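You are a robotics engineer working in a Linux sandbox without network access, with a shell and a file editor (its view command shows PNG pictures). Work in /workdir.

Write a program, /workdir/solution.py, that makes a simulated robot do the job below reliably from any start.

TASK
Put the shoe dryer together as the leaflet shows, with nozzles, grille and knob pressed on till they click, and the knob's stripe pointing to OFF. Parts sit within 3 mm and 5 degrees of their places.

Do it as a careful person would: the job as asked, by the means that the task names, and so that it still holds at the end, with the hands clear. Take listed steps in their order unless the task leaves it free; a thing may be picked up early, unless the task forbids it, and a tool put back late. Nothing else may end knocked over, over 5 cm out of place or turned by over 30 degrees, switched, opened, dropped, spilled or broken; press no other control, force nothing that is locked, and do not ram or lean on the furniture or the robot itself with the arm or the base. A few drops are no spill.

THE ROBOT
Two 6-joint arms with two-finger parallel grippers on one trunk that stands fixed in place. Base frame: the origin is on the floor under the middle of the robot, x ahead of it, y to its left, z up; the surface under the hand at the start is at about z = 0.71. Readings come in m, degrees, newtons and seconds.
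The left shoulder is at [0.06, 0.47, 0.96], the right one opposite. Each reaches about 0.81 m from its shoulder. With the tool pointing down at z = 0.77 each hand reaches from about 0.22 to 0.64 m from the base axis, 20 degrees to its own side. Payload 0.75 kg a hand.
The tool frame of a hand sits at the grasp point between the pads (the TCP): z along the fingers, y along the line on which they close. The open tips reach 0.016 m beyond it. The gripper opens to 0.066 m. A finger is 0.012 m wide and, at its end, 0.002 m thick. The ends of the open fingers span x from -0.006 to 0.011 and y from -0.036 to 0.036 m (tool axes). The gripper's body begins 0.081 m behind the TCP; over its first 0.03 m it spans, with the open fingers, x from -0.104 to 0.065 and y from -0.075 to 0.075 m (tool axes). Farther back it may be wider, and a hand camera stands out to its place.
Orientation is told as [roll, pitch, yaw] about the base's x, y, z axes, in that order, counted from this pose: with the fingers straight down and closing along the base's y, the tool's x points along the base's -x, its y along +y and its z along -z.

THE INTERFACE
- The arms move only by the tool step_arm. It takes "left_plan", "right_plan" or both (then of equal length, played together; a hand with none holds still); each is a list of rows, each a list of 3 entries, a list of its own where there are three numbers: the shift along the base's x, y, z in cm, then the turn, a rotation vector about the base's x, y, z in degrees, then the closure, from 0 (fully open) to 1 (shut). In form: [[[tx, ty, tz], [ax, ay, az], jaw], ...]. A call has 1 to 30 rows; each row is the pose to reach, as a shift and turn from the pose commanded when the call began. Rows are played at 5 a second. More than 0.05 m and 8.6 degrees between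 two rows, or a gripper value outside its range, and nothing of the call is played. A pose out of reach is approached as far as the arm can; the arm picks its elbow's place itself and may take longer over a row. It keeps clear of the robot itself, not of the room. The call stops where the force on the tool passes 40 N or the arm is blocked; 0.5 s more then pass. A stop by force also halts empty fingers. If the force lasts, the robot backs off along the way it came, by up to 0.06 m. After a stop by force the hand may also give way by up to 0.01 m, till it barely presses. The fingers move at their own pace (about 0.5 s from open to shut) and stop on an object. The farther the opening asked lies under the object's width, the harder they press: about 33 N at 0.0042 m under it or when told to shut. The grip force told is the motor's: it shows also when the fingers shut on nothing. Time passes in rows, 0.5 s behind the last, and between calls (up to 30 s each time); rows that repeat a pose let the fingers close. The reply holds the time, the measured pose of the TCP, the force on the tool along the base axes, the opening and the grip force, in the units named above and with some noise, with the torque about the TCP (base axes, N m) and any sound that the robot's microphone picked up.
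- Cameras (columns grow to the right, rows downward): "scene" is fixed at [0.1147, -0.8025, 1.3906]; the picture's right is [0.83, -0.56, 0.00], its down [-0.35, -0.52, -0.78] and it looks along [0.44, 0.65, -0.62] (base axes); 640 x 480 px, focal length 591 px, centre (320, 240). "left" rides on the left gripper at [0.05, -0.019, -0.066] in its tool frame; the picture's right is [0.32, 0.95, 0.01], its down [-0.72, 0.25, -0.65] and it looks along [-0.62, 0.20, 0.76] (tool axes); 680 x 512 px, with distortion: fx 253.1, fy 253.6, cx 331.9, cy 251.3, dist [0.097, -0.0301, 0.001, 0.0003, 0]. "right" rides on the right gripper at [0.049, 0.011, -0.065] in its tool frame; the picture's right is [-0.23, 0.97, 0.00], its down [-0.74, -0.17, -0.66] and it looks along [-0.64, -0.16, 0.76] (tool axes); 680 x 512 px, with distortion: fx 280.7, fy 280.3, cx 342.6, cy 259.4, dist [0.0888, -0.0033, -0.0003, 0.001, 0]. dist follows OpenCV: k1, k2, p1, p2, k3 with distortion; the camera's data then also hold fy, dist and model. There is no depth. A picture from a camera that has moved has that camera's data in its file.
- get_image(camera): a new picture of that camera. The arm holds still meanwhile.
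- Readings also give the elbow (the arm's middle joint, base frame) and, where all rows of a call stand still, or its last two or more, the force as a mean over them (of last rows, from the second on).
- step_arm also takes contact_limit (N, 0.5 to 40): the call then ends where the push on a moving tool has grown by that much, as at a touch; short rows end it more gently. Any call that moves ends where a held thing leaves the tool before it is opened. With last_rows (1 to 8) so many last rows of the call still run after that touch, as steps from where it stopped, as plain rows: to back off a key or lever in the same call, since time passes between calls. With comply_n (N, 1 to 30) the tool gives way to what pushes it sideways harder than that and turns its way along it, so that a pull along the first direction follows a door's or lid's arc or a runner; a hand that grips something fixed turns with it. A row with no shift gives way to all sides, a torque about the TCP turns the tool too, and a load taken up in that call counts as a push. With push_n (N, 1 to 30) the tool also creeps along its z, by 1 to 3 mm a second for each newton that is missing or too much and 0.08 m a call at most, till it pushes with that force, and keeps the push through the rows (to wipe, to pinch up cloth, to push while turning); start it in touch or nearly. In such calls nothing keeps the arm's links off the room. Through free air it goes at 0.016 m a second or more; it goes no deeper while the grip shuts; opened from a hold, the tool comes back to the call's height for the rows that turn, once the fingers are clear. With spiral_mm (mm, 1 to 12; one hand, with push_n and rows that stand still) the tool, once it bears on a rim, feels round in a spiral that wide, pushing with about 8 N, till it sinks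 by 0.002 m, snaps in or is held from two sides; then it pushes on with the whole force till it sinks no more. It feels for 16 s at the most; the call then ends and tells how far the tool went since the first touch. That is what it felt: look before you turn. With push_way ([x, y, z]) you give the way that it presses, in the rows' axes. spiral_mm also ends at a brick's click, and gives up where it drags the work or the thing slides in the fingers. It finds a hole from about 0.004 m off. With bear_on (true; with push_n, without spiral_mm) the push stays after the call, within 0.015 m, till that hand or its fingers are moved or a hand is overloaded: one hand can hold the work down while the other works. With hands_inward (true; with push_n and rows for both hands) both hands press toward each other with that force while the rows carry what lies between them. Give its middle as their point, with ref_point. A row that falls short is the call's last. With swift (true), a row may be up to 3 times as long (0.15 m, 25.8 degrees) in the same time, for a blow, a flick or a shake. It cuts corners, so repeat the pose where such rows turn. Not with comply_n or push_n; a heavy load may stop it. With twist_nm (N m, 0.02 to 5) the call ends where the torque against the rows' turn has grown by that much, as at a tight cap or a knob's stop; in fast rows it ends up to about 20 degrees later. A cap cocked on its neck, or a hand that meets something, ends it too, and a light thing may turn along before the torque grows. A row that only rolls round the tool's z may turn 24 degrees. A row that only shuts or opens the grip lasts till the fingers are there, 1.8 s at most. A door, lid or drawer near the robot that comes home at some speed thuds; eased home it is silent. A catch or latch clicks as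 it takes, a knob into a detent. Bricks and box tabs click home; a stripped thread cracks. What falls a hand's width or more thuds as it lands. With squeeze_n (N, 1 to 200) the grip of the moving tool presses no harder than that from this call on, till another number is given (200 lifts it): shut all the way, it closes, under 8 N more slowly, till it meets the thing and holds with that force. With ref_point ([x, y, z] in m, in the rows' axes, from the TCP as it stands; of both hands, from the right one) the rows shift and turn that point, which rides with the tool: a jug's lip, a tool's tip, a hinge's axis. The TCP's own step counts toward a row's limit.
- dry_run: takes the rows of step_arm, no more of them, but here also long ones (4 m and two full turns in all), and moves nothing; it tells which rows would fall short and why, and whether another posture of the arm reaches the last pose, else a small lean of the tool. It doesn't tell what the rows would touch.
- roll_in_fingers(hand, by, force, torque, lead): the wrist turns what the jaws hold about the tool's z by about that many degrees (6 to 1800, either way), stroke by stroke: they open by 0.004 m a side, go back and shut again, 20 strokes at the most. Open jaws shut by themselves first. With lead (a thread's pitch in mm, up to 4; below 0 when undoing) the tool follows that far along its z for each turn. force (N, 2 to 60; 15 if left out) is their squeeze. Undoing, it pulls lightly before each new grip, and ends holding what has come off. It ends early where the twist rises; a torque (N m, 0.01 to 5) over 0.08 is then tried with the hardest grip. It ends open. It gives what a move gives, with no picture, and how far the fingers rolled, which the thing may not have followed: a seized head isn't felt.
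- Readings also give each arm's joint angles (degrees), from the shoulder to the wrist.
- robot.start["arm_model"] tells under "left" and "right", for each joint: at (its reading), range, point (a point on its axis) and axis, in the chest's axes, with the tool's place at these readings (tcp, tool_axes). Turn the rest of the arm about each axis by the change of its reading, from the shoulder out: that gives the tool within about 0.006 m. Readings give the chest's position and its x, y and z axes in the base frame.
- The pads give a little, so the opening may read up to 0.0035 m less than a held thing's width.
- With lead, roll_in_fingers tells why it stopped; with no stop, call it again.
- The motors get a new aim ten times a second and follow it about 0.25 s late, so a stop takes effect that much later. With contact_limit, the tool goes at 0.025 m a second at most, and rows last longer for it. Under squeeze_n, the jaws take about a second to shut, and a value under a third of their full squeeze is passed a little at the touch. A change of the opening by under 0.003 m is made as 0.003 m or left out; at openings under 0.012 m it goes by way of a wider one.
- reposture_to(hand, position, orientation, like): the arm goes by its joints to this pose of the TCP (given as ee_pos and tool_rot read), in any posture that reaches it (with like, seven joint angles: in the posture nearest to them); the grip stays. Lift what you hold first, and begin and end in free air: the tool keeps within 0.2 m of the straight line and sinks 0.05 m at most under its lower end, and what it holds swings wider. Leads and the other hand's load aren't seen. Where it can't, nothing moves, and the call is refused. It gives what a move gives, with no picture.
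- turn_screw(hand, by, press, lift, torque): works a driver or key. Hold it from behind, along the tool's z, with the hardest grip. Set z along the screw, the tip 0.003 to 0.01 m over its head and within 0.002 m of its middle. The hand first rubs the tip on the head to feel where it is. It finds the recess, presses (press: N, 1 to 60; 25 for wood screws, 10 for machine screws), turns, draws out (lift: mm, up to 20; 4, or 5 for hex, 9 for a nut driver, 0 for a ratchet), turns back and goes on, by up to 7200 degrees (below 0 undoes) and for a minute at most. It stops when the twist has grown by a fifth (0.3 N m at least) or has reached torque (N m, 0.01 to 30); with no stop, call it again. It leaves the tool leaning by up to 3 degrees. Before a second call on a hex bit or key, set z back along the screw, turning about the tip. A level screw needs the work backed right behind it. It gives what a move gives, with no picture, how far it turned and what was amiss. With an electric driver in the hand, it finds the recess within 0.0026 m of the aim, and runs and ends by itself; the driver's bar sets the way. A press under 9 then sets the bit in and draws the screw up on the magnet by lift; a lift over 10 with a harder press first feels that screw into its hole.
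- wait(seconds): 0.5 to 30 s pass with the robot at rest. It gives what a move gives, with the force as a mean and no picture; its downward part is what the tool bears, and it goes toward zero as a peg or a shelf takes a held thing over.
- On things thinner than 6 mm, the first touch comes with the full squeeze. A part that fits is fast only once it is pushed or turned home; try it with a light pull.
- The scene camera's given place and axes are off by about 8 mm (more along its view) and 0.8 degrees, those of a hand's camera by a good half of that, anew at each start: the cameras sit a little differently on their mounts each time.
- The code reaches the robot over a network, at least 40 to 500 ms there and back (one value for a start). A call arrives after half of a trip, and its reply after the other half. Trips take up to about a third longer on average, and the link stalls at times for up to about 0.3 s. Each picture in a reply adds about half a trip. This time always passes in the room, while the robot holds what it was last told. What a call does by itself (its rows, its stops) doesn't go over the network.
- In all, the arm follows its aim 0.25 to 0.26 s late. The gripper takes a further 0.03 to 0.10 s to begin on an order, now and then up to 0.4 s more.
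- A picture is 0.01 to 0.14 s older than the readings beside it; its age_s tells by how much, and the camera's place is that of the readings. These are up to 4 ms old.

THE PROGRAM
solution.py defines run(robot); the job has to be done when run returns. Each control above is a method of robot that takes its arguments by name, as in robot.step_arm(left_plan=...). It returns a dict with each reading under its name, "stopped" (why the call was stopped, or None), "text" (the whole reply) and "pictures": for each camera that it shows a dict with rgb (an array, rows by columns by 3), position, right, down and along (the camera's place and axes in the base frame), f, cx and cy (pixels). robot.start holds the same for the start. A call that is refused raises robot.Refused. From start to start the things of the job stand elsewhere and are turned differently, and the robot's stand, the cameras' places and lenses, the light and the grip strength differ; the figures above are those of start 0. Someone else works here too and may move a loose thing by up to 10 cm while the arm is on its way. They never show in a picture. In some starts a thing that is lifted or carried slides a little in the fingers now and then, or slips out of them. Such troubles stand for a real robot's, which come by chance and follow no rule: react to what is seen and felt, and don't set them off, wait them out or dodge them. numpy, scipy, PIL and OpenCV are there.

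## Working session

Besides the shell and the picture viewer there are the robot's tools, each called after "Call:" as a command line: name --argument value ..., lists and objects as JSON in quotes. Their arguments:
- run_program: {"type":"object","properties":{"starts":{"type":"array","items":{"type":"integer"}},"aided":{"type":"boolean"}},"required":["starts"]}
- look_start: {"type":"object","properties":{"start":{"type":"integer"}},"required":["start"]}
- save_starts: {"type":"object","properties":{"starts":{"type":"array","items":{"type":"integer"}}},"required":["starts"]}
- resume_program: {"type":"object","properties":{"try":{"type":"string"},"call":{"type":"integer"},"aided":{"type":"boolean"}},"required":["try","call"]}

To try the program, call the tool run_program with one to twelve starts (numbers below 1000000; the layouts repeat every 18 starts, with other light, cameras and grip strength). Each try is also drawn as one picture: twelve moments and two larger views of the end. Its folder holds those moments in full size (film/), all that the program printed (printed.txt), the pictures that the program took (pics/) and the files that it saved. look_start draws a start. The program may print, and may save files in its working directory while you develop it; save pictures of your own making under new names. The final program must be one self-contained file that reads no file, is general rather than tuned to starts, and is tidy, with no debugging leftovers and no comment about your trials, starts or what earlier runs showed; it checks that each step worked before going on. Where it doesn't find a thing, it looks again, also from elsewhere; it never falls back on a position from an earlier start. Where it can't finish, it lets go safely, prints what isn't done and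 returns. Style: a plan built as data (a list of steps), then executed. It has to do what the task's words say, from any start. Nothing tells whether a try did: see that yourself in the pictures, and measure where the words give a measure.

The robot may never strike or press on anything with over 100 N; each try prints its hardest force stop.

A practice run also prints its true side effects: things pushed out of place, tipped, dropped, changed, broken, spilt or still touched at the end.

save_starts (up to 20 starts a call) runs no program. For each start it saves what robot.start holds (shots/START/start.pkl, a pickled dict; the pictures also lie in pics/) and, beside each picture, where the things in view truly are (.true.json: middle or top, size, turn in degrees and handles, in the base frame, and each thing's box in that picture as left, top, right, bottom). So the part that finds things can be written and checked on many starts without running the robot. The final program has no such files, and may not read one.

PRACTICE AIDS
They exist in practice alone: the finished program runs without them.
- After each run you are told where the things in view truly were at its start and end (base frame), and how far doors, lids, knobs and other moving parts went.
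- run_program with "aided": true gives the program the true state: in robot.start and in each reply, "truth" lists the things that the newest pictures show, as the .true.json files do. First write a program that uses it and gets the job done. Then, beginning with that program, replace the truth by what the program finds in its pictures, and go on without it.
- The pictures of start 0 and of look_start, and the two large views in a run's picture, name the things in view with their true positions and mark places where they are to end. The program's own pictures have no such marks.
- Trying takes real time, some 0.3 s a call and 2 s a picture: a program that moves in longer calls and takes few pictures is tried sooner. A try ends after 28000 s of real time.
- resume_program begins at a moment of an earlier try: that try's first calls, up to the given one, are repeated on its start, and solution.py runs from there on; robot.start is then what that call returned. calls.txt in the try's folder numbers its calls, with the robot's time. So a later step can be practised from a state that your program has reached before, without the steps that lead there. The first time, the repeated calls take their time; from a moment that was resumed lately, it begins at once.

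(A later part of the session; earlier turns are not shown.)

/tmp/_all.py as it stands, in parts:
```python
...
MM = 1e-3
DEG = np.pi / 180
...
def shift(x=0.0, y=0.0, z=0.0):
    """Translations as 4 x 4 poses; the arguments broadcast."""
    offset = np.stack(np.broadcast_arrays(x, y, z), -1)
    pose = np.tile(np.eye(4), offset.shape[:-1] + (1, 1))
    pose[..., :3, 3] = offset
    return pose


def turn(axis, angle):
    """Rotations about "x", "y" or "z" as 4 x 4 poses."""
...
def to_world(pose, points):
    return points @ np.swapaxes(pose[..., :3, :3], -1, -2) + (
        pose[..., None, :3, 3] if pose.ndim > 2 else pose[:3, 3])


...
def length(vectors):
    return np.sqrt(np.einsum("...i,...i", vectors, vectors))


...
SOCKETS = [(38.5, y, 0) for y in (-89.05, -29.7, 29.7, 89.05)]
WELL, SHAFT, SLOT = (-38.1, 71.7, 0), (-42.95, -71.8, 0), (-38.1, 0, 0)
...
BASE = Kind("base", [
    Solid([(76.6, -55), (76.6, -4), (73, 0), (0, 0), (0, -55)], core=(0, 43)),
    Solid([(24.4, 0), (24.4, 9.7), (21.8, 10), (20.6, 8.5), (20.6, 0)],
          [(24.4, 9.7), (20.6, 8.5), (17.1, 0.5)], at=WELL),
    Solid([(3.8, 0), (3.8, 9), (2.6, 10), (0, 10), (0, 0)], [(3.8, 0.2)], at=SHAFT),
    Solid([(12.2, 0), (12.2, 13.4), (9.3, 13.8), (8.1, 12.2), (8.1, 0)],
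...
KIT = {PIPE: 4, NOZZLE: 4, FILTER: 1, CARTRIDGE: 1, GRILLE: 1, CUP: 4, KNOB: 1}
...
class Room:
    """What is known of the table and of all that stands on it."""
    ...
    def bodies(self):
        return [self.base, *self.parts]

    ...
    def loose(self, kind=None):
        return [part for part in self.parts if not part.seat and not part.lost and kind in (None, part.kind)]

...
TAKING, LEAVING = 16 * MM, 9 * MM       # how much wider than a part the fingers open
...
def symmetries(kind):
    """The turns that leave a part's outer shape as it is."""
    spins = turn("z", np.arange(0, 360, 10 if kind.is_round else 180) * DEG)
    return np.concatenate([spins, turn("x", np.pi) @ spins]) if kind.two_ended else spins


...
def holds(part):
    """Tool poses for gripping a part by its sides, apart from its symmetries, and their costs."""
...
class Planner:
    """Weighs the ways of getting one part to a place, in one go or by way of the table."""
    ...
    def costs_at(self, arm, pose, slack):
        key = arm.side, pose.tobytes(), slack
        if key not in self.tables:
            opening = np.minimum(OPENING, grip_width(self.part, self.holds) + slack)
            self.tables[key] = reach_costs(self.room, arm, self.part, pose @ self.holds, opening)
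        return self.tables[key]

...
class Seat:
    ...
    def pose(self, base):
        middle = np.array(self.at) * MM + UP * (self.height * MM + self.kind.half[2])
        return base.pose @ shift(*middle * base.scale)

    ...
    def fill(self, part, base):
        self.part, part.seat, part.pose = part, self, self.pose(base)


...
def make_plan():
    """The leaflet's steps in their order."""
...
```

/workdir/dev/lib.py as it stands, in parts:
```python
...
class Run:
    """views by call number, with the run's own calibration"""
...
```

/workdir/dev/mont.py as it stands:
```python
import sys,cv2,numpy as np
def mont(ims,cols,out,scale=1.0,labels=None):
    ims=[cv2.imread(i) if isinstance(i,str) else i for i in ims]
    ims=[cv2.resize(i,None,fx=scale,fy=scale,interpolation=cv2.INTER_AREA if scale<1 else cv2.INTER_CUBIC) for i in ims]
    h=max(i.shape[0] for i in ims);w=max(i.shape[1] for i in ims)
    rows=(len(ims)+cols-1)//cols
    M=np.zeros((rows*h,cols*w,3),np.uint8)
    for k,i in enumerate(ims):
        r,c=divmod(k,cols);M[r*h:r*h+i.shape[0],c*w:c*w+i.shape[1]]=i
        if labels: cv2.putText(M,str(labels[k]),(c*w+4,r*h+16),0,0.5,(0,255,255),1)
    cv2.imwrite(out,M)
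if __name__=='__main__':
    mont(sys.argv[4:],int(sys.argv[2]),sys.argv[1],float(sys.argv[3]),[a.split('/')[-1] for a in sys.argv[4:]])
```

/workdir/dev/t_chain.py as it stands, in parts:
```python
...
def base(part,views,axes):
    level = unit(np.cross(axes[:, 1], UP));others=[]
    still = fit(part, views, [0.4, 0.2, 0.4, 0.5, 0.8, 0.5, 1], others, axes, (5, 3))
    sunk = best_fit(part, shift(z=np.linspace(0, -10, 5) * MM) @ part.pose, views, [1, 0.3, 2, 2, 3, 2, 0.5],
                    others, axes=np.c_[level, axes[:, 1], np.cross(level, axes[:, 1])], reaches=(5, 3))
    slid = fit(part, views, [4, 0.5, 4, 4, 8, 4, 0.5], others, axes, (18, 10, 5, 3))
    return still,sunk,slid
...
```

```bash
cd /workdir && cat src/a_head.py src/b_arm.py
```

```text
"""Assemble the shoe dryer with two soft arms and their hand cameras.

The robot first photographs the table from many postures and calibrates its own joints and
cameras on those pictures.  It finds the base and the parts by fitting their shapes to the
pictures, then works through the steps of make_plan().  Each part is looked at again before
it is gripped, measured in the fingers, set on its seat, pressed home and checked.
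Units: m, rad, N.
"""
import copy
import itertools
from dataclasses import dataclass

import cv2
import numpy as np
from scipy import ndimage
from scipy.spatial import KDTree
from scipy.spatial.transform import Rotation

MM = 1e-3
DEG = np.pi / 180
UP = np.array([0.0, 0.0, 1.0])


class Setback(Exception):
    """An action did not have its effect; the step looks again and starts over."""


# ---------------------------------------------------------------- geometry

def shift(x=0.0, y=0.0, z=0.0):
    """Translations as 4 x 4 poses; the arguments broadcast."""
    offset = np.stack(np.broadcast_arrays(x, y, z), -1)
    pose = np.tile(np.eye(4), offset.shape[:-1] + (1, 1))
    pose[..., :3, 3] = offset
    return pose


def turn(axis, angle):
    """Rotations about "x", "y" or "z" as 4 x 4 poses."""
    i, j = {"x": (1, 2), "y": (2, 0), "z": (0, 1)}[axis]
    pose = np.tile(np.eye(4), np.shape(angle) + (1, 1))
    pose[..., i, i] = pose[..., j, j] = np.cos(angle)
    pose[..., j, i] = np.sin(angle)
    pose[..., i, j] = -pose[..., j, i]
    return pose


def nudge(twist):
    """The pose made of a shift and a rotation vector."""
    pose = shift(*twist[:3])
    pose[:3, :3] = cv2.Rodrigues(np.asarray(twist[3:6], float))[0]
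    return pose


def twist_of(pose):
    return np.r_[pose[:3, 3], Rotation.from_matrix(pose[:3, :3]).as_rotvec()]


def inverse(pose):
    return np.linalg.inv(pose)


def to_world(pose, points):
    return points @ np.swapaxes(pose[..., :3, :3], -1, -2) + (
        pose[..., None, :3, 3] if pose.ndim > 2 else pose[:3, 3])


def to_local(pose, points):
    return (points - pose[:3, 3]) @ pose[:3, :3]


def length(vectors):
    return np.sqrt(np.einsum("...i,...i", vectors, vectors))


def unit(vectors):
    return vectors / (length(vectors)[..., None] + 1e-12)


def angle_between(a, b):
    """How far the orientations of two poses differ."""
    trace = (a[..., :3, :3] * b[..., :3, :3]).sum((-1, -2))
    return np.arccos(np.clip((trace - 1) / 2, -1, 1))


def wrapped(angle):
    return (angle + np.pi) % (2 * np.pi) - np.pi


def tool_pose(point, heading, lean, spin=0.0):
    """The tool at a point, its fingers leaning from straight down toward a heading."""
    return shift(*point) @ turn("z", heading) @ turn("y", np.pi - lean) @ turn("z", spin)


# ---------------------------------------------------------------- arms

UPPER_ARM = np.array([0.05955, 0.0, 0.3])
FOREARM = 0.3
HAND = 0.19975
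OPENING = 0.066
JOINT_LOW = np.array([-100, -95, 36, -168, 14, -168]) * DEG
JOINT_HIGH = np.array([120, 64, 165, 168, 120, 168]) * DEG
STIFFNESS = np.array([140.0, 235, 335, 78, 105, 10])      # N m / rad
# How far the joints hang under their aim and trail it: always, and per N m of the arm's weight.
SAG = np.array([[0, 0.05, 0.3, 0, 0.05, 0], [0, 0.2, 0, 0.7, 0.3, 0.8]]) * DEG
FRICTION = np.array([[0.13, 0.47, 0.36, 0.1, 0.15, 0.12], [0, 0.1, 0, 0, 0, 0]]) * DEG


class Arm:
    """Kinematics and friction-aware motion of one arm, planned in joint angles."""

    def __init__(self, robot, side):
        self.robot, self.side = robot, side
        self.sign = 1 if side == "right" else -1
        self.shoulder = np.array([0.06, -0.47 * self.sign, 0.96])
        self.correct(np.zeros(18))
        self.aim, self.aim_known = None, False      # the commanded joints
        self.opening = OPENING      # the fingers go to it with the next rows
        self.load = self.held = None        # the part in the fingers, and its pose in the tool's frame
        self.taken_from = None
        self.heard = ""
        self.white, self.wood = np.ones(3, "f4"), 0.33      # how its camera shows these
        self.read(robot.start)

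    def correct(self, errors):
        """Adopt a calibration: joint zeros, the camera's seat and the shoulder's seat."""
        self.errors = errors
        self.zeros, self.mount = errors[:6], nudge(errors[6:12])
        self.root = shift(*self.shoulder) @ nudge(errors[12:])

    def links(self, q, as_read=False):
        """Poses of the elbow, the wrist and the tool: the true ones, or as the robot reads them."""
        root, q = (shift(*self.shoulder), q) if as_read else (self.root, q + self.zeros)
        q = np.moveaxis(q, -1, 0)
        elbow = root @ turn("z", self.sign * q[0]) @ turn("y", q[1]) @ shift(*UPPER_ARM)
        wrist = elbow @ turn("y", q[2]) @ shift(z=FOREARM)
        tool = wrist @ turn("z", self.sign * q[3]) @ turn("y", q[4]) @ turn("z", self.sign * q[5])
        return elbow, wrist, tool @ shift(z=HAND)

    def tool_at(self, q, as_read=False):
        return self.links(q, as_read)[2]

    def joints_for(self, tool, as_read=False):
        """Joint angles for tool poses, with the elbow up and the wrist bent forward."""
        tool = inverse(shift(*self.shoulder) if as_read else self.root) @ tool
        x, y, z = np.moveaxis(tool[..., :3, 3] - HAND * tool[..., :3, 2], -1, 0)
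        upper, crook = length(UPPER_ARM), np.arctan2(UPPER_ARM[0], UPPER_ARM[2])
        cosine = (x * x + y * y + z * z - upper ** 2 - FOREARM ** 2) / (2 * upper * FOREARM)
        bend, waist = np.arccos(np.clip(cosine, -1, 1)), np.arctan2(y, x)
        pitch = np.arctan2(np.hypot(x, y), z) - np.arctan2(
            FOREARM * np.sin(bend), upper + FOREARM * np.cos(bend))
        m = turn("y", -pitch - bend) @ turn("z", -waist) @ tool
        q = np.stack([self.sign * waist, pitch - crook, bend + crook,
                      self.sign * np.arctan2(m[..., 1, 2], m[..., 0, 2]),
                      np.arccos(np.clip(m[..., 2, 2], -1, 1)),
                      self.sign * np.arctan2(m[..., 2, 1], -m[..., 2, 0])], -1)
        return q if as_read else q - self.zeros

    @staticmethod
    def leeway(q):
        """How far postures lie inside the joint ranges in use; negative outside."""
        return np.minimum(q - JOINT_LOW, JOINT_HIGH - q).min(-1)

    @property
    def tool(self):
        return self.tool_at(self.q)

    def jacobian(self, q, point=np.zeros(3)):
        """Motion of a point of the tool for each joint, 6 x 3."""
        moved = self.tool_at(q + 1e-5 * np.eye(7, 6)) @ np.r_[point, 1]
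        return (moved[:6, :3] - moved[6, :3]) / 1e-5

    def weight_torque(self, q):
        elbow, wrist, tool = self.links(q[..., None, :] + 1e-5 * np.eye(7, 6))
        energy = (9.05 * elbow[..., 2, 3] + 10.5 * wrist[..., 2, 3]
                  + 0.755 * tool[..., 2, 2] - 0.137 * tool[..., 2, 0])
        return (energy[..., 6:] - energy[..., :6]) / 1e-5

    def lag(self, q, way):
        """How far the joints rest from their aim after moving one way (1, -1, or 0 for neither)."""
        weight = self.weight_torque(q)
        return SAG[0] + SAG[1] * weight - way * (FRICTION[0] + FRICTION[1] * np.abs(weight))

    def read(self, reply):
        self.heard += str(reply.get("heard", ""))
        if self.side + "_ee_pos" in reply:
            told = shift(*reply[self.side + "_ee_pos"])
            told[:3, :3] = Rotation.from_euler("xyz", reply[self.side + "_tool_rot"], True).as_matrix()
            self.q = self.joints_for(told @ turn("y", np.pi), as_read=True)
            self.width = reply[self.side + "_gripper_width"]
            if self.load:
                self.load.pose = self.tool @ self.held

    def hold(self, part, pose):
        """Note that a part is in the fingers, at this pose in the room."""
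        self.load, self.held, part.pose = part, inverse(self.tool) @ pose, pose

    def dropped_load(self):
        return self.load and self.width < 8 * MM

    def clicked(self):
        return "snap" in self.heard

    def look(self):
        reply = self.robot.get_image(camera=self.side)
        self.read(reply)
        return View(self, reply["pictures"][self.side])

    def regain_aim(self):
        """In free air, command the present posture outright, as rows count from the last command."""
        self.aim = self.q - self.lag(self.q, 0)
        told = self.tool_at(self.aim, as_read=True) @ turn("y", np.pi)
        self.read(self.robot.reposture_to(
            hand=self.side, position=told[:3, 3].tolist(),
            orientation=Rotation.from_matrix(told[:3, :3]).as_euler("xyz", True).tolist(),
            like=np.insert(self.aim / DEG, 2, 0).tolist()))
        self.aim_known = True

    def play(self, aims):
        """Send joint aims as rows; a Setback if the robot cuts them short."""
        closure = float(np.clip(1 - self.opening / OPENING, 0, 1))
        for first in range(0, len(aims), 30):
            begin, batch = self.tool_at(self.aim, as_read=True), aims[first:first + 30]
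            poses = self.tool_at(batch, as_read=True)
            shifts = (poses[:, :3, 3] - begin[:3, 3]) * 100
            turns = Rotation.from_matrix(poses[:, :3, :3] @ begin[:3, :3].T).as_rotvec(True)
            rows = [[s, t, closure] for s, t in zip(shifts.tolist(), turns.tolist())]
            reply = self.robot.step_arm(**{self.side + "_plan": rows})
            self.read(reply)
            self.aim = batch[-1]
            if reply["stopped"] or "out of reach" in reply["text"]:
                self.aim, self.aim_known = self.q, False
                raise Setback(reply["stopped"] or f"a pose was out of the {self.side} arm's reach")
            if self.dropped_load():
                raise Setback(f"the {self.load.kind.name} slipped out of the fingers")

    def glide(self, aims, pace):
        """Play a smooth run of rows from the present aim through the given ones."""
        aims = resampled(np.vstack([self.aim, aims]), 8 * len(aims) + 1)
        poses = self.tool_at(aims, as_read=True)
        rows = np.maximum(length(np.diff(poses[:, :3, 3], axis=0)) / 0.045,
                          angle_between(poses[1:], poses[:-1]) / (8 * DEG)) / pace
        rows = np.r_[0, np.cumsum(rows + 1e-9)]
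        count = int(np.ceil(rows[-1] + 1.7))
        speed = np.minimum(1, np.minimum(np.arange(1, count + 1) / 2, np.arange(count, 0, -1) / 3.3))
        marks = np.r_[np.cumsum(speed) / speed.sum(), 1] * rows[-1]
        self.play(np.stack([np.interp(marks, rows, column) for column in aims.T], -1))

    def follow(self, postures, pace=0.9):
        """Move through postures, aiming ahead of each joint by its sag and friction."""
        aims = []
        for begin, end in zip([self.q, *postures], postures):
            stretch = np.linspace(begin, end, 6)
            stretch[0] += (end - begin) * min(0.1, 2 * DEG / (np.abs(end - begin).max() + 1e-9))
            aims.append(stretch - self.lag(stretch, np.clip((end - begin) / (0.1 * DEG), -1, 1)))
        self.glide(np.vstack(aims), pace)

    def posture_for(self, tool):
        """Like joints_for, near the present posture; a Setback for poses out of reach."""
        q = self.joints_for(tool)
        if self.leeway(q).min() < -5.5 * DEG or np.abs(q - self.q).max() > 80 * DEG:
            raise Setback(f"the {self.side} arm can't take that pose")
        return q

    def move(self, tool, pace=0.3):
        """Move the tool straight to a pose nearby."""
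        twist = twist_of(inverse(self.tool) @ tool)
        shares = np.linspace(0, 1, 2 + int(length(twist[:3]) / 0.02))[1:]
        self.follow(self.posture_for(np.array([self.tool @ nudge(twist * share) for share in shares])), pace)

    def miss(self, tool, point):
        """How far a point of the tool lies from where it would at the given pose."""
        return to_world(self.tool, point) - to_world(tool, point)

    def settle(self, tool, point, tolerance):
        """Move to a pose, and again until a point of the tool is there or is held up; gives its miss."""
        for repeats in range(5):
            self.move(tool, 0.15)
            trace("settle", self.miss(tool, point) / MM, (self.q - self.joints_for(tool)) / DEG)  # DEV
            miss = length(self.miss(tool, point) * [1, 1, 0.6])
            if miss < tolerance or (repeats and miss > 6 * MM):
                break
        return miss

    def feel_down(self, tool, sway):
        """Sink slowly to a pose, wavering by an angle in the waist and the wrist."""
        begin, end = self.posture_for(np.array([shift(z=self.tool[2, 3] - tool[2, 3]) @ tool, tool]))
        time = np.linspace(0, 1, 29 if sway else 7)
        aims = np.linspace(begin, end, len(time)) - self.lag(end, np.clip((end - begin) / (0.1 * DEG), -1, 1))
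        aims[:, [0, 4]] += (sway * np.minimum(1, 6 - 6 * time) * np.sin(np.outer([11, 7], np.pi * time))).T
        self.play(np.vstack([aims, aims[-1]]))

    def push(self, tool, point, force):
        """Bear straight down with a point of the tool, on the way to a pose below."""
        height = max(0.0, self.miss(tool, point)[2] - 3 * MM)
        above, q = self.posture_for(shift(z=np.array([height + 5 * MM, height])) @ tool)
        way = np.clip((q - above) / (0.1 * DEG), -1, 1) * (force > 0)
        self.glide([q - self.lag(q, way) - self.jacobian(q, point) @ UP * force / STIFFNESS], 0.15)
        trace("push", force, self.miss(tool, point) / MM, _ROBOT.last[self.side + "_wrist_force"], self.heard)  # DEV

    def bear_down(self, tool, point, forces, height=-1.0, least=0):
        """Push harder and harder, till a click or, from the least force on, till the point is under a height."""
        for force in forces:
            if self.clicked():
                break
            try:
                self.push(tool, point, force)
            except Setback:
                if self.dropped_load():
                    raise
                break
            if force >= least and self.miss(tool, point)[2] < height:
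                break

    def work_fingers(self, opening):
        self.opening = opening
        self.play(np.array([self.aim] * 3))


def resampled(points, count):
    """Evenly numbered points along a polyline."""
    marks = np.linspace(0, len(points) - 1, count)
    return np.stack([np.interp(marks, np.arange(len(points)), column) for column in points.T], -1)
```

```bash
cd /workdir && cat src/h_scout.py src/j_run.py; cat dev/t_108.py dev/t_tin.py; cat dev/lib.py
```

```text
# ---------------------------------------------------------------- looking about

# Poses of the right tool for the first pictures: x, y, z, then heading, lean and facing in degrees.
SURVEY = [(0.30, -0.12, 0.98, 0, 0, 30), (0.49, -0.08, 0.91, 0, 20, 20), (0.42, -0.13, 0.94, -60, 35, 130),
          (0.36, -0.41, 0.92, -60, 40, 110), (0.43, -0.51, 0.92, -50, 15, 120), (0.36, -0.36, 0.93, 40, 25, 40),
          (0.50, -0.36, 0.96, 180, 10, 10), (0.44, -0.39, 0.93, 40, 35, -110), (0.47, -0.15, 0.94, 110, 40, -60),
          (0.38, -0.13, 0.94, 140, 45, 10), (0.50, -0.40, 0.96, 110, 40, -50), (0.39, -0.38, 0.91, 160, 35, 0),
          (0.33, -0.44, 0.97, 110, 40, -30)]
ROUGH_TABLE = 0.71


class Scout:
    """Takes the arms through free air and keeps what is known of the room up to date."""

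    def __init__(self, robot):
        self.arms = [Arm(robot, side) for side in ("left", "right")]
        self.room = None

    def other(self, arm):
        return self.arms[arm is self.arms[0]]

    def nearest(self, point):
        return min(self.arms, key=lambda arm: length(arm.shoulder - point))

    def regain_aims(self):
        """A stop of one arm changes the commanded poses of both."""
        if not all(arm.aim_known for arm in self.arms):
            for arm in self.arms:
                arm.regain_aim()

    def park(self, arm):
        goal = arm.joints_for(tool_pose([0.33, -0.55 * arm.sign, 1.02], -15 * DEG * arm.sign, 10 * DEG))
        self.regain_aims()
        if np.abs(arm.q - goal).max() > 8 * DEG:
            arm.follow(self.room.route(arm, goal) if self.room else [goal])

    def travel(self, arm, goal, opening=OPENING):
        """Take an arm to a posture, with the other arm out of the way."""
        if arm.leeway(goal) < -5.5 * DEG:
            raise Setback(f"the {arm.side} arm can't reach that far")
        self.park(self.other(arm))
        if not arm.load:
            arm.opening = min(opening, OPENING)
        arm.follow(self.room.route(arm, goal), 0.6 if arm.load else 0.9)

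    def look_round(self, arm, point, distance, count):
        views = []
        for q in viewpoints(self.room, arm, point, distance, count):
            self.travel(arm, q)
            views.append(arm.look())
        return views

    def sweep(self):
        """Pictures of the whole table, by both arms."""
        views = []
        for arm in self.arms:
            self.park(arm)
        for arm in self.arms:
            for x, y, z, *angles in SURVEY:
                heading, lean, facing = np.array(angles) * DEG * [arm.sign, 1, arm.sign]
                arm.follow([arm.joints_for(tool_pose([x, y * arm.sign, z], heading, lean, heading - facing))])
                views.append(arm.look())
            self.park(arm)
            balance_colours(arm, views)
        return views

    def survey(self):
        """Calibrate the robot, then find the base, the parts and the free space."""
        views, calibration = self.sweep(), Calibration(self.arms)
        calibration.add(views, ROUGH_TABLE + 0.02)
        calibration.solve()
        self.room = Room(find_dryer(Body(BASE, np.eye(4), 1.0), views, ROUGH_TABLE, [12, 12, 10, 1, 1, 6, 3]))
        close = [view for arm in self.arms for view in self.look_round(arm, self.room.base.centre, 0.23, 3)]
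        calibration.add(close, ROUGH_TABLE + 0.02)
        miss = calibration.solve()
        views += close
        base = fit(self.room.base, best_views(views, self.room.base.centre, 16, 0.05), [12, 12, 10, 1, 1, 6, 3])
        trace("base", miss, base.match, base.centre, base.scale)  # DEV
        if miss > 0.6 or fit(base, close, [1, 1, 1, 0, 0, 1, 0]).match < 0.45:
            raise Setback("the pictures of the base don't agree")
        level = shift(*base.centre) @ turn("z", np.arctan2(base.pose[1, 0], base.pose[0, 0]))
        calibration.reframe(level @ inverse(base.pose))
        self.room = Room(base.moved_to(level))
        self.find_parts(views, 0.27)
        self.room.chart(views, calibration.cloud())
        keep("room", [a.errors for a in self.arms], [(b.kind.name, b.pose, b.scale) for b in self.room.bodies], self.room.boards, self.room.flat, self.room.clutter)  # DEV

    def find_parts(self, views, least):
        """Search pictures for the missing parts: on the table, and lost ones on the base as well."""
        room, base = self.room, self.room.base
        table = Search(views, room.table, base.scale)
        on_base = [Search(views, base.centre[2] + rise, base.scale, (base.centre[:2] - 0.15, (0.3, 0.3)))
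                   for rise in (0, 0.02, 0.1)]
        for kind in filter(room.missing, KIT):
            lost = room.lost(kind)
            candidates = [found for search in [table, *on_base][:None if lost else 1]
                          for found in search.candidates(kind, room.known(), lost)]
            for found, _ in candidates:
                found.doubts = room.doubts_about(found)
            for found in surest(candidates, room.known(), room.missing(kind), least):
                trace("found", kind.name, found.centre * 100, round(np.arccos(found.pose[2, 2]) / DEG), found.match)  # DEV
                room.note(found)

    def seek_parts(self, kinds=KIT):
        """Look for lost parts round their last places and, for the kinds that are needed, over the whole table."""
        room = self.room
        for part in room.lost():
            if part in room.parts:
                near = np.r_[np.clip(part.centre[:2], (0.25, -0.55), (0.62, 0.55)), room.table + 0.03]
                self.find_parts(self.look_round(self.nearest(near), near, 0.25, 5), 0.42)
        if any(map(room.missing, kinds)):
            views = []
            for arm, x, y in itertools.product(self.arms, (0.3, 0.45, 0.62), (0.05, 0.25, 0.45)):
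                views += self.look_round(arm, np.array([x, -y * arm.sign, room.table]), 0.28, 2)
            for part in room.loose():
                part.lost = True
            self.find_parts(views, 0.27)

    def examine(self, arm, part):
        """Look closely at a loose part and at the others round it; tells whether all are in their places."""
        room, views = self.room, self.look_round(arm, part.centre, 0.17, 2)
        around = [other for other in room.loose() if other is not part]
        seen = likelier(fit(part, views, [5, 5, 2, 1, 1, 8, 0], room.known()),
                        best_fit(part, part.pose @ wobbles(part.kind), views, RESTING, room.known()))
        trace("examined", (seen.centre - part.centre) / MM, angle_between(seen.pose, part.pose) / DEG, np.arccos(min(1, seen.pose[2, 2])) / DEG, seen.match, seen.shown)  # DEV
        part.doubt(seen, 0.33)
        if seen.match > 0.33:
            part.pose = seen.pose
        for other in around:
            near = [view for view in views if length(view.eye - other.centre) < 0.35]
            if near:
                other.doubt(fit(other, near, [3, 3, 1, 2, 2, 6, 0], room.known()), 0.15)
        return not any(other.lost for other in [part, *around])

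    def sight_dryer(self, views):
        """The dryer as pictures show it, and how far its sockets have moved; infinite if it doesn't show."""
        dryer = self.room.dryer()
        seen = fit(dryer, views, [3, 3, 0, 0, 0, 1, 0], self.room.loose())
        sockets = np.array(SOCKETS) * MM
        moved = length(to_world(seen.pose, sockets) - to_world(dryer.pose, sockets)).max()
        trace("dryer", moved / MM, seen.match, seen.shown)  # DEV
        return seen, moved if seen.match > 0.38 else np.inf

    def check_dryer(self, arm=None):
        """Look at the dryer from all round: find it again if it was moved, and see that its parts are on it."""
        room = self.room
        views = self.look_round(arm or self.nearest(room.base.centre), room.base.centre, 0.27, 4)
        seen, moved = self.sight_dryer(views)
        if np.isinf(moved):
            seen = find_dryer(room.dryer(), views, room.table, [12, 12, 0, 0, 0, 6, 0])
            if seen.match < 0.45:
                raise Setback("the dryer was not found")
        if moved > 1 * MM:
            room.move_dryer(seen.pose)
        trace("review", np.array([fit(part, views, [1, 1, 1, 1, 1, 2, 0], room.known()).match for part in room.seated()]))  # DEV
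        for part in room.seated():
            part.doubt(fit(part, views, [1, 1, 1, 1, 1, 2, 0], room.known()), 0.12)


# ---------------------------------------------------------------- the plan

@dataclass
class Step:
    """An action of the Fitter; it is repeated, with the seats that are still free, until it has worked."""
    name: str
    action: callable
    seats: list = ()
    tries: int = 0
    setbacks: int = 0       # since it last worked

    def free_seats(self):
        return [seat for seat in self.seats if not seat.is_filled()]

    def is_done(self):
        return not self.free_seats() if self.seats else self.tries and not self.setbacks

    def is_hopeless(self):
        return self.setbacks >= 9 or self.tries >= 6 + 6 * len(self.seats)


def make_plan():
    """The leaflet's steps in their order."""
    return [
        Step("find the base and the parts", Fitter.survey),
        Step("look again for parts that were not seen", Fitter.seek_parts),
        Step("scent cartridge into its slot", Fitter.mount, [Seat(CARTRIDGE, SLOT, 0.3, 13.5, force=22, tight=True)]),
        Step("air filter into its well", Fitter.mount, [Seat(FILTER, WELL, 0, 10, short=4)]),
        Step("knob onto its shaft", Fitter.mount, [Seat(KNOB, SHAFT, 0.4, 8.5, tight=True, clicks=True)]),
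        Step("knob's stripe to OFF", Fitter.turn_off),
        Step("grille over the filter", Fitter.mount, [Seat(GRILLE, WELL, 0.1, 10, clicks=True)]),
        Step("drip cups round the sockets", Fitter.mount, [Seat(CUP, at, 0.5, 28.3) for at in SOCKETS]),
        Step("air pipes into the sockets", Fitter.mount, [Seat(PIPE, at, 0.6, 28) for at in SOCKETS]),
        Step("nozzles onto the pipes", Fitter.mount,
             [Seat(NOZZLE, at, 102.4, 13, tight=True, clicks=True) for at in SOCKETS]),
        Step("look the dryer over", Fitter.check_dryer),
    ]


def attempt(robot, action, *arguments):
    """Try an action; tells whether it ran to its end."""
    try:
        action(*arguments)
    except (Setback, robot.Refused, ValueError) as setback:     # the last: pictures showed too little to go by
        print("Setback:", setback)
        trace("SETBACK", setback)  # DEV
        return False
    return True


def run(robot):
    fitter, plan = Fitter(robot), make_plan()
    undone = plan
    while undone and not undone[0].is_hopeless():
        step = undone[0]
        worked = attempt(robot, step.action, fitter, *step.free_seats())
        step.tries, step.setbacks = step.tries + 1, 0 if worked else step.setbacks + 1
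        if not worked and not any(attempt(robot, fitter.recover) for _ in range(4)):
            break
        undone = [step for step in plan if not step.is_done()]
    if not any(attempt(robot, fitter.withdraw) for _ in range(3)):
        print("The hands could not be taken clear.")
    print("Not done: " + "; ".join(step.name for step in undone) if undone else "The shoe dryer is assembled.")
from lib import *
r=Run('020_start90');K=[k for k in r.K if k[1]=='room'][-1][2]
room=Room(r.base);room.parts=r.bodies[1:];room.boards,room.flat,room.clutter=K[2:5];arms=list(r.arms.values())
room.move_dryer(shift(.054,-.024)@room.base.pose@turn('z',-1*DEG))
plan=make_plan()
for st in plan:
    for seat in st.seats:
        if seat.kind in(CARTRIDGE,FILTER,KNOB,GRILLE): seat.fill(room.loose(seat.kind)[0],room.base)
seats=[st.seats for st in plan if st.seats and st.seats[0].kind is CUP][0]
cup=min(room.loose(CUP),key=lambda b:length(b.centre[:2]-[.53,.13]))
for s,c in zip(seats[:3],[c for c in room.loose(CUP) if c is not cup]): s.fill(c,room.base)
goal=seats[3].pose(room.base);print(goal[:3,3],[length((goal[:3,3]-a.shoulder)[:2]) for a in arms],room.base_slide(arms))
P=Planner(room,arms,cup)
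for a in arms: print(a.side,'put',P.costs_at(a,goal,LEAVING).min(),'take',P.costs_at(a,cup.pose,TAKING).min())
print(P.first_leg(goal).cost,np.array(P.spots)*100)
put=P.costs_at(arms[1],goal,LEAVING).min(0);print([(round(np.arccos(-h[2,2])/DEG),round(c,1)) for h,c in zip(P.holds[0],put) if np.isfinite(c)])
for rest in P.rests(P.stance_sets[0]): print(rest[:3,3]*100,P.carry(cup.pose,rest).cost,P.carry(rest,goal).cost)
from lib import *
for run in('020_start76','020_start94','014_start22','014_start40'):
    r=Run(run);K=[k for k in r.K if k[1]=='room'][-1][2]
    room=Room(r.base);room.parts=[b for b in r.bodies if b.kind is NOZZLE];room.boards,room.flat,room.clutter=K[2:5]
    part=[b for b in room.parts if b.centre[0]>.5 and b.centre[1]>0][0]
    cl=room.clutter.data;cl=cl[length(cl-part.centre)<.1];print(run,len(cl),to_local(part.pose,np.median(cl,0))/MM)
    for G in([(-3,7),(-3,3.5)],[(-3,7),(-3,3.5),(-13,5)],[(-13,5)],[(-15,4)]):
        GRIPPING[NOZZLE]=G
        goal=Seat(NOZZLE,SOCKETS[1],102.4,13).pose(room.base)
        g=Planner(room,list(r.arms.values()),part).first_leg(goal)
        print('  ',G,'%.2f'%g.cost,g.direct,g.slack,'lean %.0f'%(np.arccos(-g.hold[2,2])/DEG),'tip',to_world(g.hold,FINGERTIP)/MM)
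import glob,sys,pickle,time
exec(compile(''.join(open(f).read() for f in sorted(glob.glob('/workdir/src/*.py'))),'/tmp/_all.py','exec'))
open('/tmp/_all.py','w').write(''.join(open(f).read() for f in sorted(glob.glob('/workdir/src/*.py'))))
sys.path.insert(0,'/workdir/dev')
from mont import mont
np.set_printoptions(precision=2,suppress=True,linewidth=200,floatmode='fixed',sign=' ')
class FakeRobot:
    def __init__(s,start): s.start=start
import os,json
def records(run):
    out=[]
    with open(f'/workdir/runs/{run}/rec.pkl','rb') as f:
        while True:
            try: out.append(pickle.load(f))
            except Exception: break
    files=[f for f in sorted(glob.glob(f'/workdir/runs/{run}/pics/*.png'),key=lambda f:int(os.path.basename(f).split('_')[0])) if not os.path.basename(f).startswith('000')]
    k=0
    for name,kw,r in out:
        if name=='get_image' and k<len(files): r['file']=files[k];k+=1
    return out
def picture(kw,r):
    p=dict(r['pictures'][kw['camera']]);p['rgb']=np.ascontiguousarray(cv2.imread(r['file'])[...,::-1]);return p
def layout_run(n): return ('008' if n<6 else '009')+f'_start{n}'
def dataset(n):
    run=layout_run(n) if isinstance(n,int) else n
    R=records(run);arms={h:Arm(FakeRobot(R[0][2]),h) for h in('left','right')}
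    f=f'/workdir/runs/{run}/errors.npy'
    if os.path.exists(f):
        for a,e in zip(arms.values(),np.load(f)): a.correct(e)
    V=[];truth={}
    for name,kw,r in R:
        for t in r.get('truth') or []:
            if not any(k[0]==t['name'] and np.linalg.norm(np.subtract(k[1],t['centre']))<.015 for k in truth): truth[t['name'],tuple(t['centre'])]=t
        if 'time_s' in r:
            for a in arms.values(): a.read(r)
        if name=='get_image': V.append(View(arms[kw['camera']],picture(kw,r)))
    return list(arms.values()),V,list(truth.values())
def commands(R):
    """yield (index, side, arm, aims per row, reply) for step_arm calls"""
    arms={h:Arm(FakeRobot(R[0][2]),h) for h in('left','right')};cmd={}
    for i,(name,kw,r) in enumerate(R):
        if not isinstance(r,dict): continue
        if name=='reposture_to':
            T=shift(*kw['position']);T[:3,:3]=Rotation.from_euler('xyz',kw['orientation'],True).as_matrix();cmd[kw['hand']]=T@turn('y',np.pi);arms[kw['hand']].read(r)
        if name=='step_arm':
            h='left' if 'left_plan' in kw else 'right';a=arms[h];Ts=[]
            if h not in cmd: continue
            for s,t,j in kw[h+'_plan']:
                T=cmd[h].copy();T[:3,3]+=np.array(s)/100;T[:3,:3]=Rotation.from_rotvec(t,True).as_matrix()@T[:3,:3];Ts.append(T)
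            cmd[h]=T;a.before=a.q;a.read(r)
            yield i,h,a,a.joints_for(np.array(Ts),True),r
def zoom(v,P,half,n=300,pts=None,gamma=.75):
    P=np.array(P,float);z=unit(P-v.eye);x=unit(np.cross(z,[0.001,0,1]));y=np.cross(z,x)
    a,b=np.meshgrid(*[np.linspace(-half,half,n)]*2)
    im=cv2.remap(v.rgb[...,::-1].copy(),v.project(P+a[...,None]*x+b[...,None]*y).astype('f4'),None,cv2.INTER_CUBIC)
    im=(255*(im/255)**gamma).astype('u1')
    if pts is not None and len(pts):
        d=pts-v.eye;d=d/(d@z)[:,None]*length(P-v.eye)
        for u,w in zip((d@x/half+1)/2*(n-1),(d@y/half+1)/2*(n-1)):
            if abs(u)<1e4 and abs(w)<1e4: cv2.circle(im,(int(u*8),int(w*8)),6,(0,0,255),-1,cv2.LINE_AA,3)
    return im
def nearest(V,P,k,r=.02):
    P=np.array(P);o=P+np.r_[np.eye(3),-np.eye(3)]*r
    return sorted([v for v in V if v.shows(v.project(o)).all()],key=lambda v:length(v.eye-P))[:k]
def trace(*a): pass
KN={k.name:k for k in(CARTRIDGE,FILTER,KNOB,GRILLE,CUP,PIPE,NOZZLE,BASE)}
def load_room(n):
    run=layout_run(n);R=records(run);arms=[Arm(FakeRobot(R[0][2]),h) for h in('left','right')]
    E,Bs,boards,flat,clutter,cl=pickle.load(open(f'/workdir/runs/{run}/room.pkl','rb'))
    for a,e in zip(arms,E): a.correct(e)
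    Bs=[Body(KN[k],p,s) for k,p,s in Bs];room=Room(Bs[0]);room.parts=Bs[1:];room.boards,room.flat,room.clutter=boards,flat,clutter
    return arms,room
def kept(run):
    out=[]
    with open(f'/workdir/runs/{run}/keep.pkl','rb') as f:
        while True:
            try: out.append(pickle.load(f))
            except Exception: break
    return out
class Run:
    """views by call number, with the run's own calibration"""
    def __init__(s,run):
        s.R=records(run);s.K=kept(run);s.arms={h:Arm(FakeRobot(s.R[0][2]),h) for h in('left','right')}
        E,Bs=[k for k in s.K if k[1]=='room'][0][2][:2]
        for a,e in zip(s.arms.values(),E): a.correct(e)
        s.bodies=[Body(KN[k],p,sc) for k,p,sc in Bs];s.base=s.bodies[0]
        s.pics=[i for i,(n,kw,r) in enumerate(s.R) if n=='get_image']
        V=[s.view(i) for i in s.pics[:26]]
        for a in s.arms.values(): balance_colours(a,V)
    def view(s,i):
        j=i
        while not(isinstance(s.R[j][2],dict) and 'time_s' in s.R[j][2]): j-=1
        n,kw,r=s.R[i];a=s.arms[kw['camera']];a.read(s.R[j][2]);v=View(a,picture(kw,r));v.call=i;return v
    def views(s,a,b): return [s.view(i) for i in s.pics if a<=i<=b]
def inhand(r,c):
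    a=[k[2] for k in r.K if k[0]==c and k[1]=='inhand'][0];v=r.view(c);return v,Body(KN[a[0]],v.tool@a[1],a[2])
```

```bash
cd /workdir && cat > dev/t_far.py <<'E'
from lib import *
r=Run('020_start90');K=[k for k in r.K if k[1]=='room'][-1][2]
room=Room(r.base);room.parts=r.bodies[1:];room.boards,room.flat,room.clutter=K[2:5];arms=list(r.arms.values())
room.clutter=KDTree(np.zeros((0,3)))
plan=make_plan();print(room.base.centre,np.arctan2(room.base.pose[1,0],room.base.pose[0,0])/DEG,SOCKETS,SLOT,WELL,SHAFT,BASE.half)
steps=[st for st in plan if st.seats]
parts={k:room.loose(k) for k in KIT}
P0=room.base.pose.copy()
rng=np.random.default_rng(int(sys.argv[1]))
out=[]
for it in range(60):
    x,y,yaw=rng.uniform(.5,.6),rng.uniform(-.16,.16),rng.uniform(-20,20)
    room.base.pose=shift(x,y,P0[2,3])@turn('z',yaw*DEG)@shift(*-P0[:3,3])@P0
    room.parts=[];row=[]
    for st in steps:
        kind=st.seats[0].kind;worst=0
        for k,s in enumerate(st.seats):
            p=parts[kind][k];s.fill(p,room.base);room.parts.append(p)
        for k,s in enumerate(st.seats):
            p=parts[kind][k];P=Planner.__new__(Planner);P.room,P.arms,P.part=room,arms,p;pl,P.hold_costs=holds(p);P.holds=symmetries(kind)[:,None]@pl;P.tables={}
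            goal=shift(z=s.short*MM)@s.pose(room.base)
            worst=max(worst,min((P.costs_at(a,goal,LEAVING)+P.hold_costs).min() for a in arms))
        row.append(worst)
    S=to_world(room.base.pose,np.array(SOCKETS)*MM);reach=np.min([length((S-a.shoulder)[:,:2]) for a in arms],0).max()
    out.append((reach,x,y,yaw,*row))
for o in sorted(out): print('%.3f x%.3f y%+.3f %+3.0f'%o[:4],np.array(o[4:]))
E
cd dev && (python t_far.py 1 > /tmp/far1.txt & python t_far.py 2 > /tmp/far2.txt; wait); head -1 /tmp/far1.txt; tail -qn +2 /tmp/far1.txt /tmp/far2.txt | sort | head -90
```

```text
[ 0.51 -0.09  0.77] -6.867294167638138 [(38.5, -89.05, 0), (38.5, -29.7, 0), (38.5, 29.7, 0), (38.5, 89.05, 0)] (-38.1, 0, 0) (-38.1, 71.7, 0) (-42.95, -71.8, 0) [ 0.08  0.12  0.03]
0.630 x0.505 y+0.153  +5 [ 0.03  0.65  0.01  0.00  0.21  0.20  0.63]
0.630 x0.511 y-0.154 +13 [ 0.03  0.72  0.00  0.01  0.21  0.21  0.53]
0.638 x0.510 y-0.148  +8 [ 0.03  0.87  0.00  0.01  0.21  0.30  0.68]
0.643 x0.500 y+0.130  +7 [ 0.02  0.65  0.01  0.00  0.31  0.36  0.72]
0.644 x0.520 y+0.156 +10 [ 0.02  0.65  0.01  0.00  0.33  0.37  0.91]
0.647 x0.527 y-0.158  +6 [ 0.03  0.95  0.00  0.03  0.41  0.41  0.81]
0.648 x0.519 y-0.134 +14 [ 0.03  0.92  0.00  0.02  0.65  0.36  0.69]
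0.651 x0.551 y+0.144 -14 [ 0.07  0.65  0.01  0.01  2.14  0.29  1.16]
0.652 x0.549 y+0.151  -9 [ 0.05  0.65  0.01  0.01  1.93  0.32  1.17]
0.652 x0.551 y+0.149 -11 [ 0.05  0.65  0.01  0.01  2.01  0.30  1.17]
0.654 x0.504 y+0.009  -2 [ 0.26  0.87  0.01  0.01  0.67  0.40  1.05]
0.656 x0.532 y+0.136  -1 [ 0.04  0.65  0.04  0.00  1.38  0.40  1.08]
0.656 x0.539 y+0.152  +4 [ 0.03  0.65  0.04  0.00  1.16  0.41  0.99]
0.658 x0.519 y-0.142  -9 [ 0.01  1.35  0.00  0.07  0.63  0.44  1.41]
0.658 x0.541 y+0.152  +4 [ 0.03  0.65  0.04  0.00  1.21  0.41  1.06]
0.659 x0.503 y+0.081  +2 [ 0.04  0.65  0.10  0.00  0.35  0.36  1.05]
0.659 x0.525 y+0.086 -12 [ 0.10  0.65  0.05  0.01  1.58  0.37  1.29]
0.662 x0.507 y-0.078 +11 [ 0.05  1.48  0.00  0.10  0.50  0.37  1.04]
0.663 x0.520 y+0.123  +7 [ 0.03  0.65  0.04  0.00  1.14  0.56  0.86]
0.664 x0.506 y+0.045 +14 [ 0.09  0.65  0.10  0.00  0.81  0.72  1.13]
0.664 x0.530 y+0.137 +11 [ 0.02  0.65  0.05  0.00  1.10  0.57  1.05]
0.666 x0.502 y+0.056 +17 [ 0.07  0.65  0.10  0.00  0.53  0.39  1.14]
0.666 x0.526 y-0.064 +13 [ 0.12  1.77  0.00  0.17  1.73  0.51  1.05]
0.667 x0.528 y-0.109 +19 [ 0.05  1.16  0.00  0.04  1.30  0.44  1.13]
0.668 x0.505 y-0.035  -5 [ 0.10  1.42  0.00  0.10  0.88  0.62  1.06]
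0.669 x0.511 y+0.043  -5 [ 0.18  0.67  0.06  0.01  0.67  0.53  1.07]
0.672 x0.520 y-0.076 +10 [ 0.07  1.71  0.00  0.17  0.87  0.41  1.04]
0.672 x0.536 y+0.063 -17 [ 0.47  0.89  0.10  0.02  2.72  0.40  1.36]
0.673 x0.509 y-0.078  +5 [ 0.05  1.71  0.00  0.12  0.94  0.39  1.04]
0.673 x0.515 y+0.102  +7 [ 0.03  0.65  0.10  0.00  1.25  0.55  1.05]
0.673 x0.516 y-0.040  -7 [ 0.14  1.54  0.00  0.10  1.25  0.75  1.11]
0.673 x0.518 y-0.014  +7 [ 0.26  1.14  0.01  0.04  1.19  0.71  1.10]
0.674 x0.510 y-0.016  -0 [ 0.20  1.14  0.01  0.04  1.77  0.55  1.05]
0.675 x0.509 y+0.032  +9 [ 0.15  0.65  0.04  0.00  1.21  0.73  1.11]
0.675 x0.533 y+0.092  -8 [ 0.12  0.65  0.10  0.01  1.57  0.40  1.17]
0.675 x0.556 y+0.087 -17 [ 0.47  0.97  0.10  0.05   inf  0.41  1.35]
0.676 x0.517 y-0.102  +4 [ 0.03  1.44  0.00  0.10  2.44  0.59  1.04]
0.676 x0.522 y+0.045 +12 [ 0.15  0.65  0.10  0.00  2.12  0.81  1.50]
0.677 x0.544 y+0.126  +5 [ 0.05  0.65  0.10  0.00  2.79  0.61  1.05]
0.678 x0.501 y-0.076  -3 [ 0.03  1.72  0.00  0.17  1.04  0.48  0.83]
0.678 x0.515 y-0.035  +3 [ 0.15  1.42  0.00  0.10  2.21  0.80  1.19]
0.678 x0.519 y-0.034 -11 [ 0.13  1.56  0.00  0.10  1.38  0.77  1.07]
0.678 x0.528 y-0.005 +19 [ 0.39  1.13  0.04  0.04  2.68  0.52  1.21]
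0.678 x0.552 y-0.158 -14 [ 0.02  1.71  0.00  0.12  2.33  1.00  2.28]
0.680 x0.531 y-0.060  +3 [ 0.15  1.88  0.00  0.17  1.75  0.72  1.10]
0.680 x0.563 y+0.150  +7 [ 0.07  0.65  0.10  0.00  3.26  0.65  1.05]
0.682 x0.511 y-0.095  -9 [ 0.02  1.72  0.00  0.17  2.56  0.87  0.83]
0.682 x0.534 y+0.014 -12 [ 0.39  1.23  0.04  0.05   inf  0.53  1.27]
0.682 x0.569 y+0.125 -10 [ 0.27  0.82  0.09  0.02  3.65  0.52  1.30]
0.684 x0.546 y+0.127 +13 [ 0.06  0.65  0.10  0.00  2.38  0.90  1.61]
0.685 x0.534 y+0.007 -11 [ 0.38  1.35  0.04  0.07   inf  0.52  1.17]
0.685 x0.556 y+0.068 -12 [ 0.48  1.12  0.17  0.04  5.25  0.52  1.32]
0.686 x0.536 y+0.045  -5 [ 0.38  0.88  0.10  0.01  1.75  0.61  1.09]
0.686 x0.539 y-0.017 +12 [ 0.54  1.42  0.04  0.10  1.55  0.98  1.77]
0.686 x0.542 y+0.053  -2 [ 0.34  0.88  0.17  0.01  3.99  0.66  1.06]
0.686 x0.543 y+0.054  -3 [ 0.36  0.88  0.17  0.01  4.04  0.62  1.07]
0.686 x0.551 y+0.091  -8 [ 0.25  0.79  0.10  0.01  3.15  0.52  1.23]
0.687 x0.531 y-0.033 +18 [ 0.37  1.43  0.01  0.10  1.44  0.70  1.06]
0.687 x0.542 y-0.065  +6 [ 0.16  2.03  0.00  0.26  2.78  0.71  1.09]
0.688 x0.551 y+0.125 +11 [ 0.06  0.65  0.10  0.00  3.49  0.89  1.47]
0.688 x0.552 y-0.123  +5 [ 0.06  1.71  0.00  0.11  5.26  0.78  1.18]
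0.690 x0.521 y-0.019  -8 [ 0.21  1.42  0.01  0.10  2.87  0.65  1.06]
0.690 x0.561 y-0.069 +16 [ 0.47  2.10  0.01  0.30   inf  0.65  1.13]
0.691 x0.521 y-0.077  -1 [ 0.05  2.01  0.00  0.17  1.98  0.55  1.03]
0.692 x0.545 y-0.117  -4 [ 0.05  1.76  0.00  0.17  4.51  1.18  2.01]
0.694 x0.551 y+0.003 +10 [ 0.73  1.41  0.10  0.08  3.26  0.80  1.27]
0.695 x0.583 y-0.140 +13 [ 0.18  1.71  0.00  0.14   inf  0.71  1.21]
0.696 x0.501 y-0.065 -20 [ 0.04  1.84  0.00  0.17  2.84  0.65  0.75]
0.696 x0.559 y-0.077 +14 [ 0.29  2.03  0.01  0.28  4.68  0.58  1.07]
0.696 x0.563 y+0.062  +1 [ 0.49  1.00  0.26  0.04   inf  0.73  1.11]
0.697 x0.572 y+0.107  -9 [ 0.47  0.88  0.10  0.02   inf  0.78  1.32]
0.698 x0.537 y-0.017  -5 [ 0.30  1.46  0.01  0.10   inf  0.71  1.11]
0.698 x0.538 y+0.001 -19 [ 0.36  1.52  0.04  0.10  4.64  0.62  1.40]
0.699 x0.539 y-0.100  -6 [ 0.05  2.01  0.00  0.19  5.66  1.36  1.40]
0.699 x0.582 y-0.122 +19 [ 0.36  1.71  0.01  0.19   inf  0.79  1.28]
0.700 x0.597 y-0.146 +15 [ 0.33  1.71  0.01  0.19   inf  0.76  1.28]
0.703 x0.547 y+0.028  +5 [ 0.47  1.13  0.10  0.04  3.60  1.17  2.23]
0.703 x0.559 y+0.109  +9 [ 0.11  0.65  0.18  0.00   inf  1.17  1.45]
0.704 x0.566 y+0.020 -14 [ 0.68  1.71  0.12  0.11   inf  1.17  1.34]
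0.707 x0.562 y+0.001 +17 [ 0.77  1.42  0.10  0.10   inf  1.16  2.25]
0.708 x0.552 y+0.030 +14 [ 0.36  1.13  0.17  0.04   inf  1.08  1.61]
0.708 x0.568 y-0.002 +17 [ 0.99  1.52  0.10  0.10   inf  1.26  2.32]
0.708 x0.586 y+0.120  -1 [ 0.37  0.87  0.18  0.01   inf  0.93  1.30]
0.710 x0.583 y+0.123  +6 [ 0.21  0.74  0.22  0.01   inf  1.13  1.99]
0.711 x0.569 y+0.018 -18 [ 0.68  1.73  0.15  0.17   inf  0.98  1.50]
0.711 x0.569 y-0.126 -16 [ 0.08  2.31  0.00  0.28   inf  2.69   inf]
0.711 x0.570 y-0.119  -5 [ 0.10  2.11  0.00  0.26   inf  1.42  2.96]
0.711 x0.573 y+0.049  -3 [ 0.65  1.25  0.26  0.05   inf  1.03  1.19]
0.712 x0.585 y-0.120  +9 [ 0.25  2.01  0.01  0.28   inf  1.03  1.63]
0.714 x0.549 y-0.092 -15 [ 0.08  2.40  0.00  0.42   inf  2.77  2.20]
```

```bash
cd /workdir && grep -l DRAW runs/*/log.txt | while read f; do echo $f; grep -A8 DRAW $f | cut -c1-150 | head -24; done | head -120
```

```text
runs/016_start40/log.txt
75 DRAW [-2.50  1.00  0.00]
77 settle [ 0.32  0.25 -0.33] [ 0.03  0.13 -0.19 -0.08  0.06 -0.04]
80 push 0 [-0.20 -0.10  0.10] [-2.5, -2.8, -7.0] 
92 dryer 3.71 0.73 989
92 ==== cartridge right lean 10.00 cost 0.18 seat
96 examined [ 0.26 -0.14 -0.80] 2.92 0.88 0.56 124
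98 seen [ 0.02  0.25 -0.04] 1.98 0.49 52
100 seen [ 0.14 -0.10 -0.10] 0.34 0.47 69
101 settle [0.35 0.69 0.15] [-0.04  0.00 -0.08  0.26 -0.02 -0.34]
runs/016_start55/log.txt
72 DRAW [-2.50  1.00  0.00]
75 settle [-0.32 -0.47  0.22] [-0.07  0.04 -0.08  0.40  0.09 -0.04]
78 push 0 [-0.17  0.01 -0.10] [-2.8, 2.1, -3.9] 
89 dryer 1.46 0.72 917
89 ==== cartridge right lean 15.00 cost 0.28 seat
94 examined [-0.07  0.03 -0.06] 0.83 0.90 0.66 111
96 seen [-0.01 -0.14 -0.02] 1.46 0.61 73
98 seen [-0.10  0.25 -0.08] 0.71 0.61 94
99 settle [1.89 0.57 0.84] [ 0.07 -0.16 -0.02 -0.03 -0.37  0.26]
runs/016_start56/log.txt
73 DRAW [-2.50  1.00  0.00]
75 settle [-0.32 -0.51 -0.03] [ 0.01  0.15 -0.31 -0.04  0.50 -0.25]
78 push 0 [0.24 0.22 0.13] [-1.4, -1.6, -1.2] 
88 dryer 2.33 0.74 899
88 ==== cartridge right lean 20.00 cost 0.24 seat
92 examined [-0.09  0.50 -0.98] 0.65 18.36 0.70 134
94 seen [-0.07 -0.20  0.05] 0.43 0.61 49
96 seen [-0.22  0.03  0.19] 0.50 0.55 61
97 settle [ 1.58 -0.23 -0.04] [ 0.02  0.00 -0.01 -0.43 -0.35  0.46]
runs/016_start57/log.txt
292 DRAW [-2.50  1.00  0.00]
295 settle [ 0.62  0.29 -0.73] [-0.08  0.12 -0.06  0.20 -0.16 -0.16]
298 push 0 [-0.42 -0.26 -0.11] [-5.1, -6.8, -5.5] snap
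310 dryer 3.46 0.69 1314
310 ==== drip cup left lean 18.00 cost 0.30 seat
315 examined [-0.27  0.35  0.76] 1.67 0.60 0.78 373
317 seen [-0.02  0.44  0.02] 0.13 0.73 217
319 seen [-0.15 -0.11 -0.04] 0.19 0.64 266
320 settle [ 0.69 -0.56 -0.27] [ 0.00  0.32 -0.65  0.23  0.60 -0.23]
runs/016_start60/log.txt
287 DRAW [-2.50  1.00  0.00]
290 settle [1.12 0.27 0.85] [-0.06 -0.02 -0.17  0.01  0.04 -0.06]
293 push 0 [0.13 0.32 0.23] [-2.4, -0.3, -7.6] snap
304 dryer 2.26 0.61 1087
304 ==== grille right lean 24.00 cost 0.64 seat
308 examined [-0.21  0.45 -1.61] 1.00 0.13 0.61 468
310 seen [ 0.77 -0.09  0.11] 0.92 0.62 247
312 seen [-0.33 -0.09  0.17] 0.29 0.61 307
313 settle [-0.07  0.17  0.03] [-0.02  0.10 -0.29  0.31  0.33 -0.63]
runs/016_start61/log.txt
72 DRAW [-2.50  1.00  0.00]
74 settle [-1.06 -0.93 -1.87] [ 0.01  0.07  0.25  0.02 -0.06 -0.01]
75 settle [1.27 1.19 1.50] [ 0.03  0.13 -0.57 -0.13  0.27  0.05]
76 settle [-0.28  0.77  1.02] [ 0.01 -0.16  0.11  0.17 -0.12 -0.06]
79 push 0 [ 0.11 -0.17 -0.10] [3.1, 3.9, -0.5] 
90 dryer 3.21 0.73 934
90 ==== cartridge right lean 0.00 cost 0.02 seat
94 examined [-0.38 -0.26  0.17] 0.32 0.82 0.60 127
96 seen [ 0.19  0.06 -0.03] 0.55 0.57 66
```

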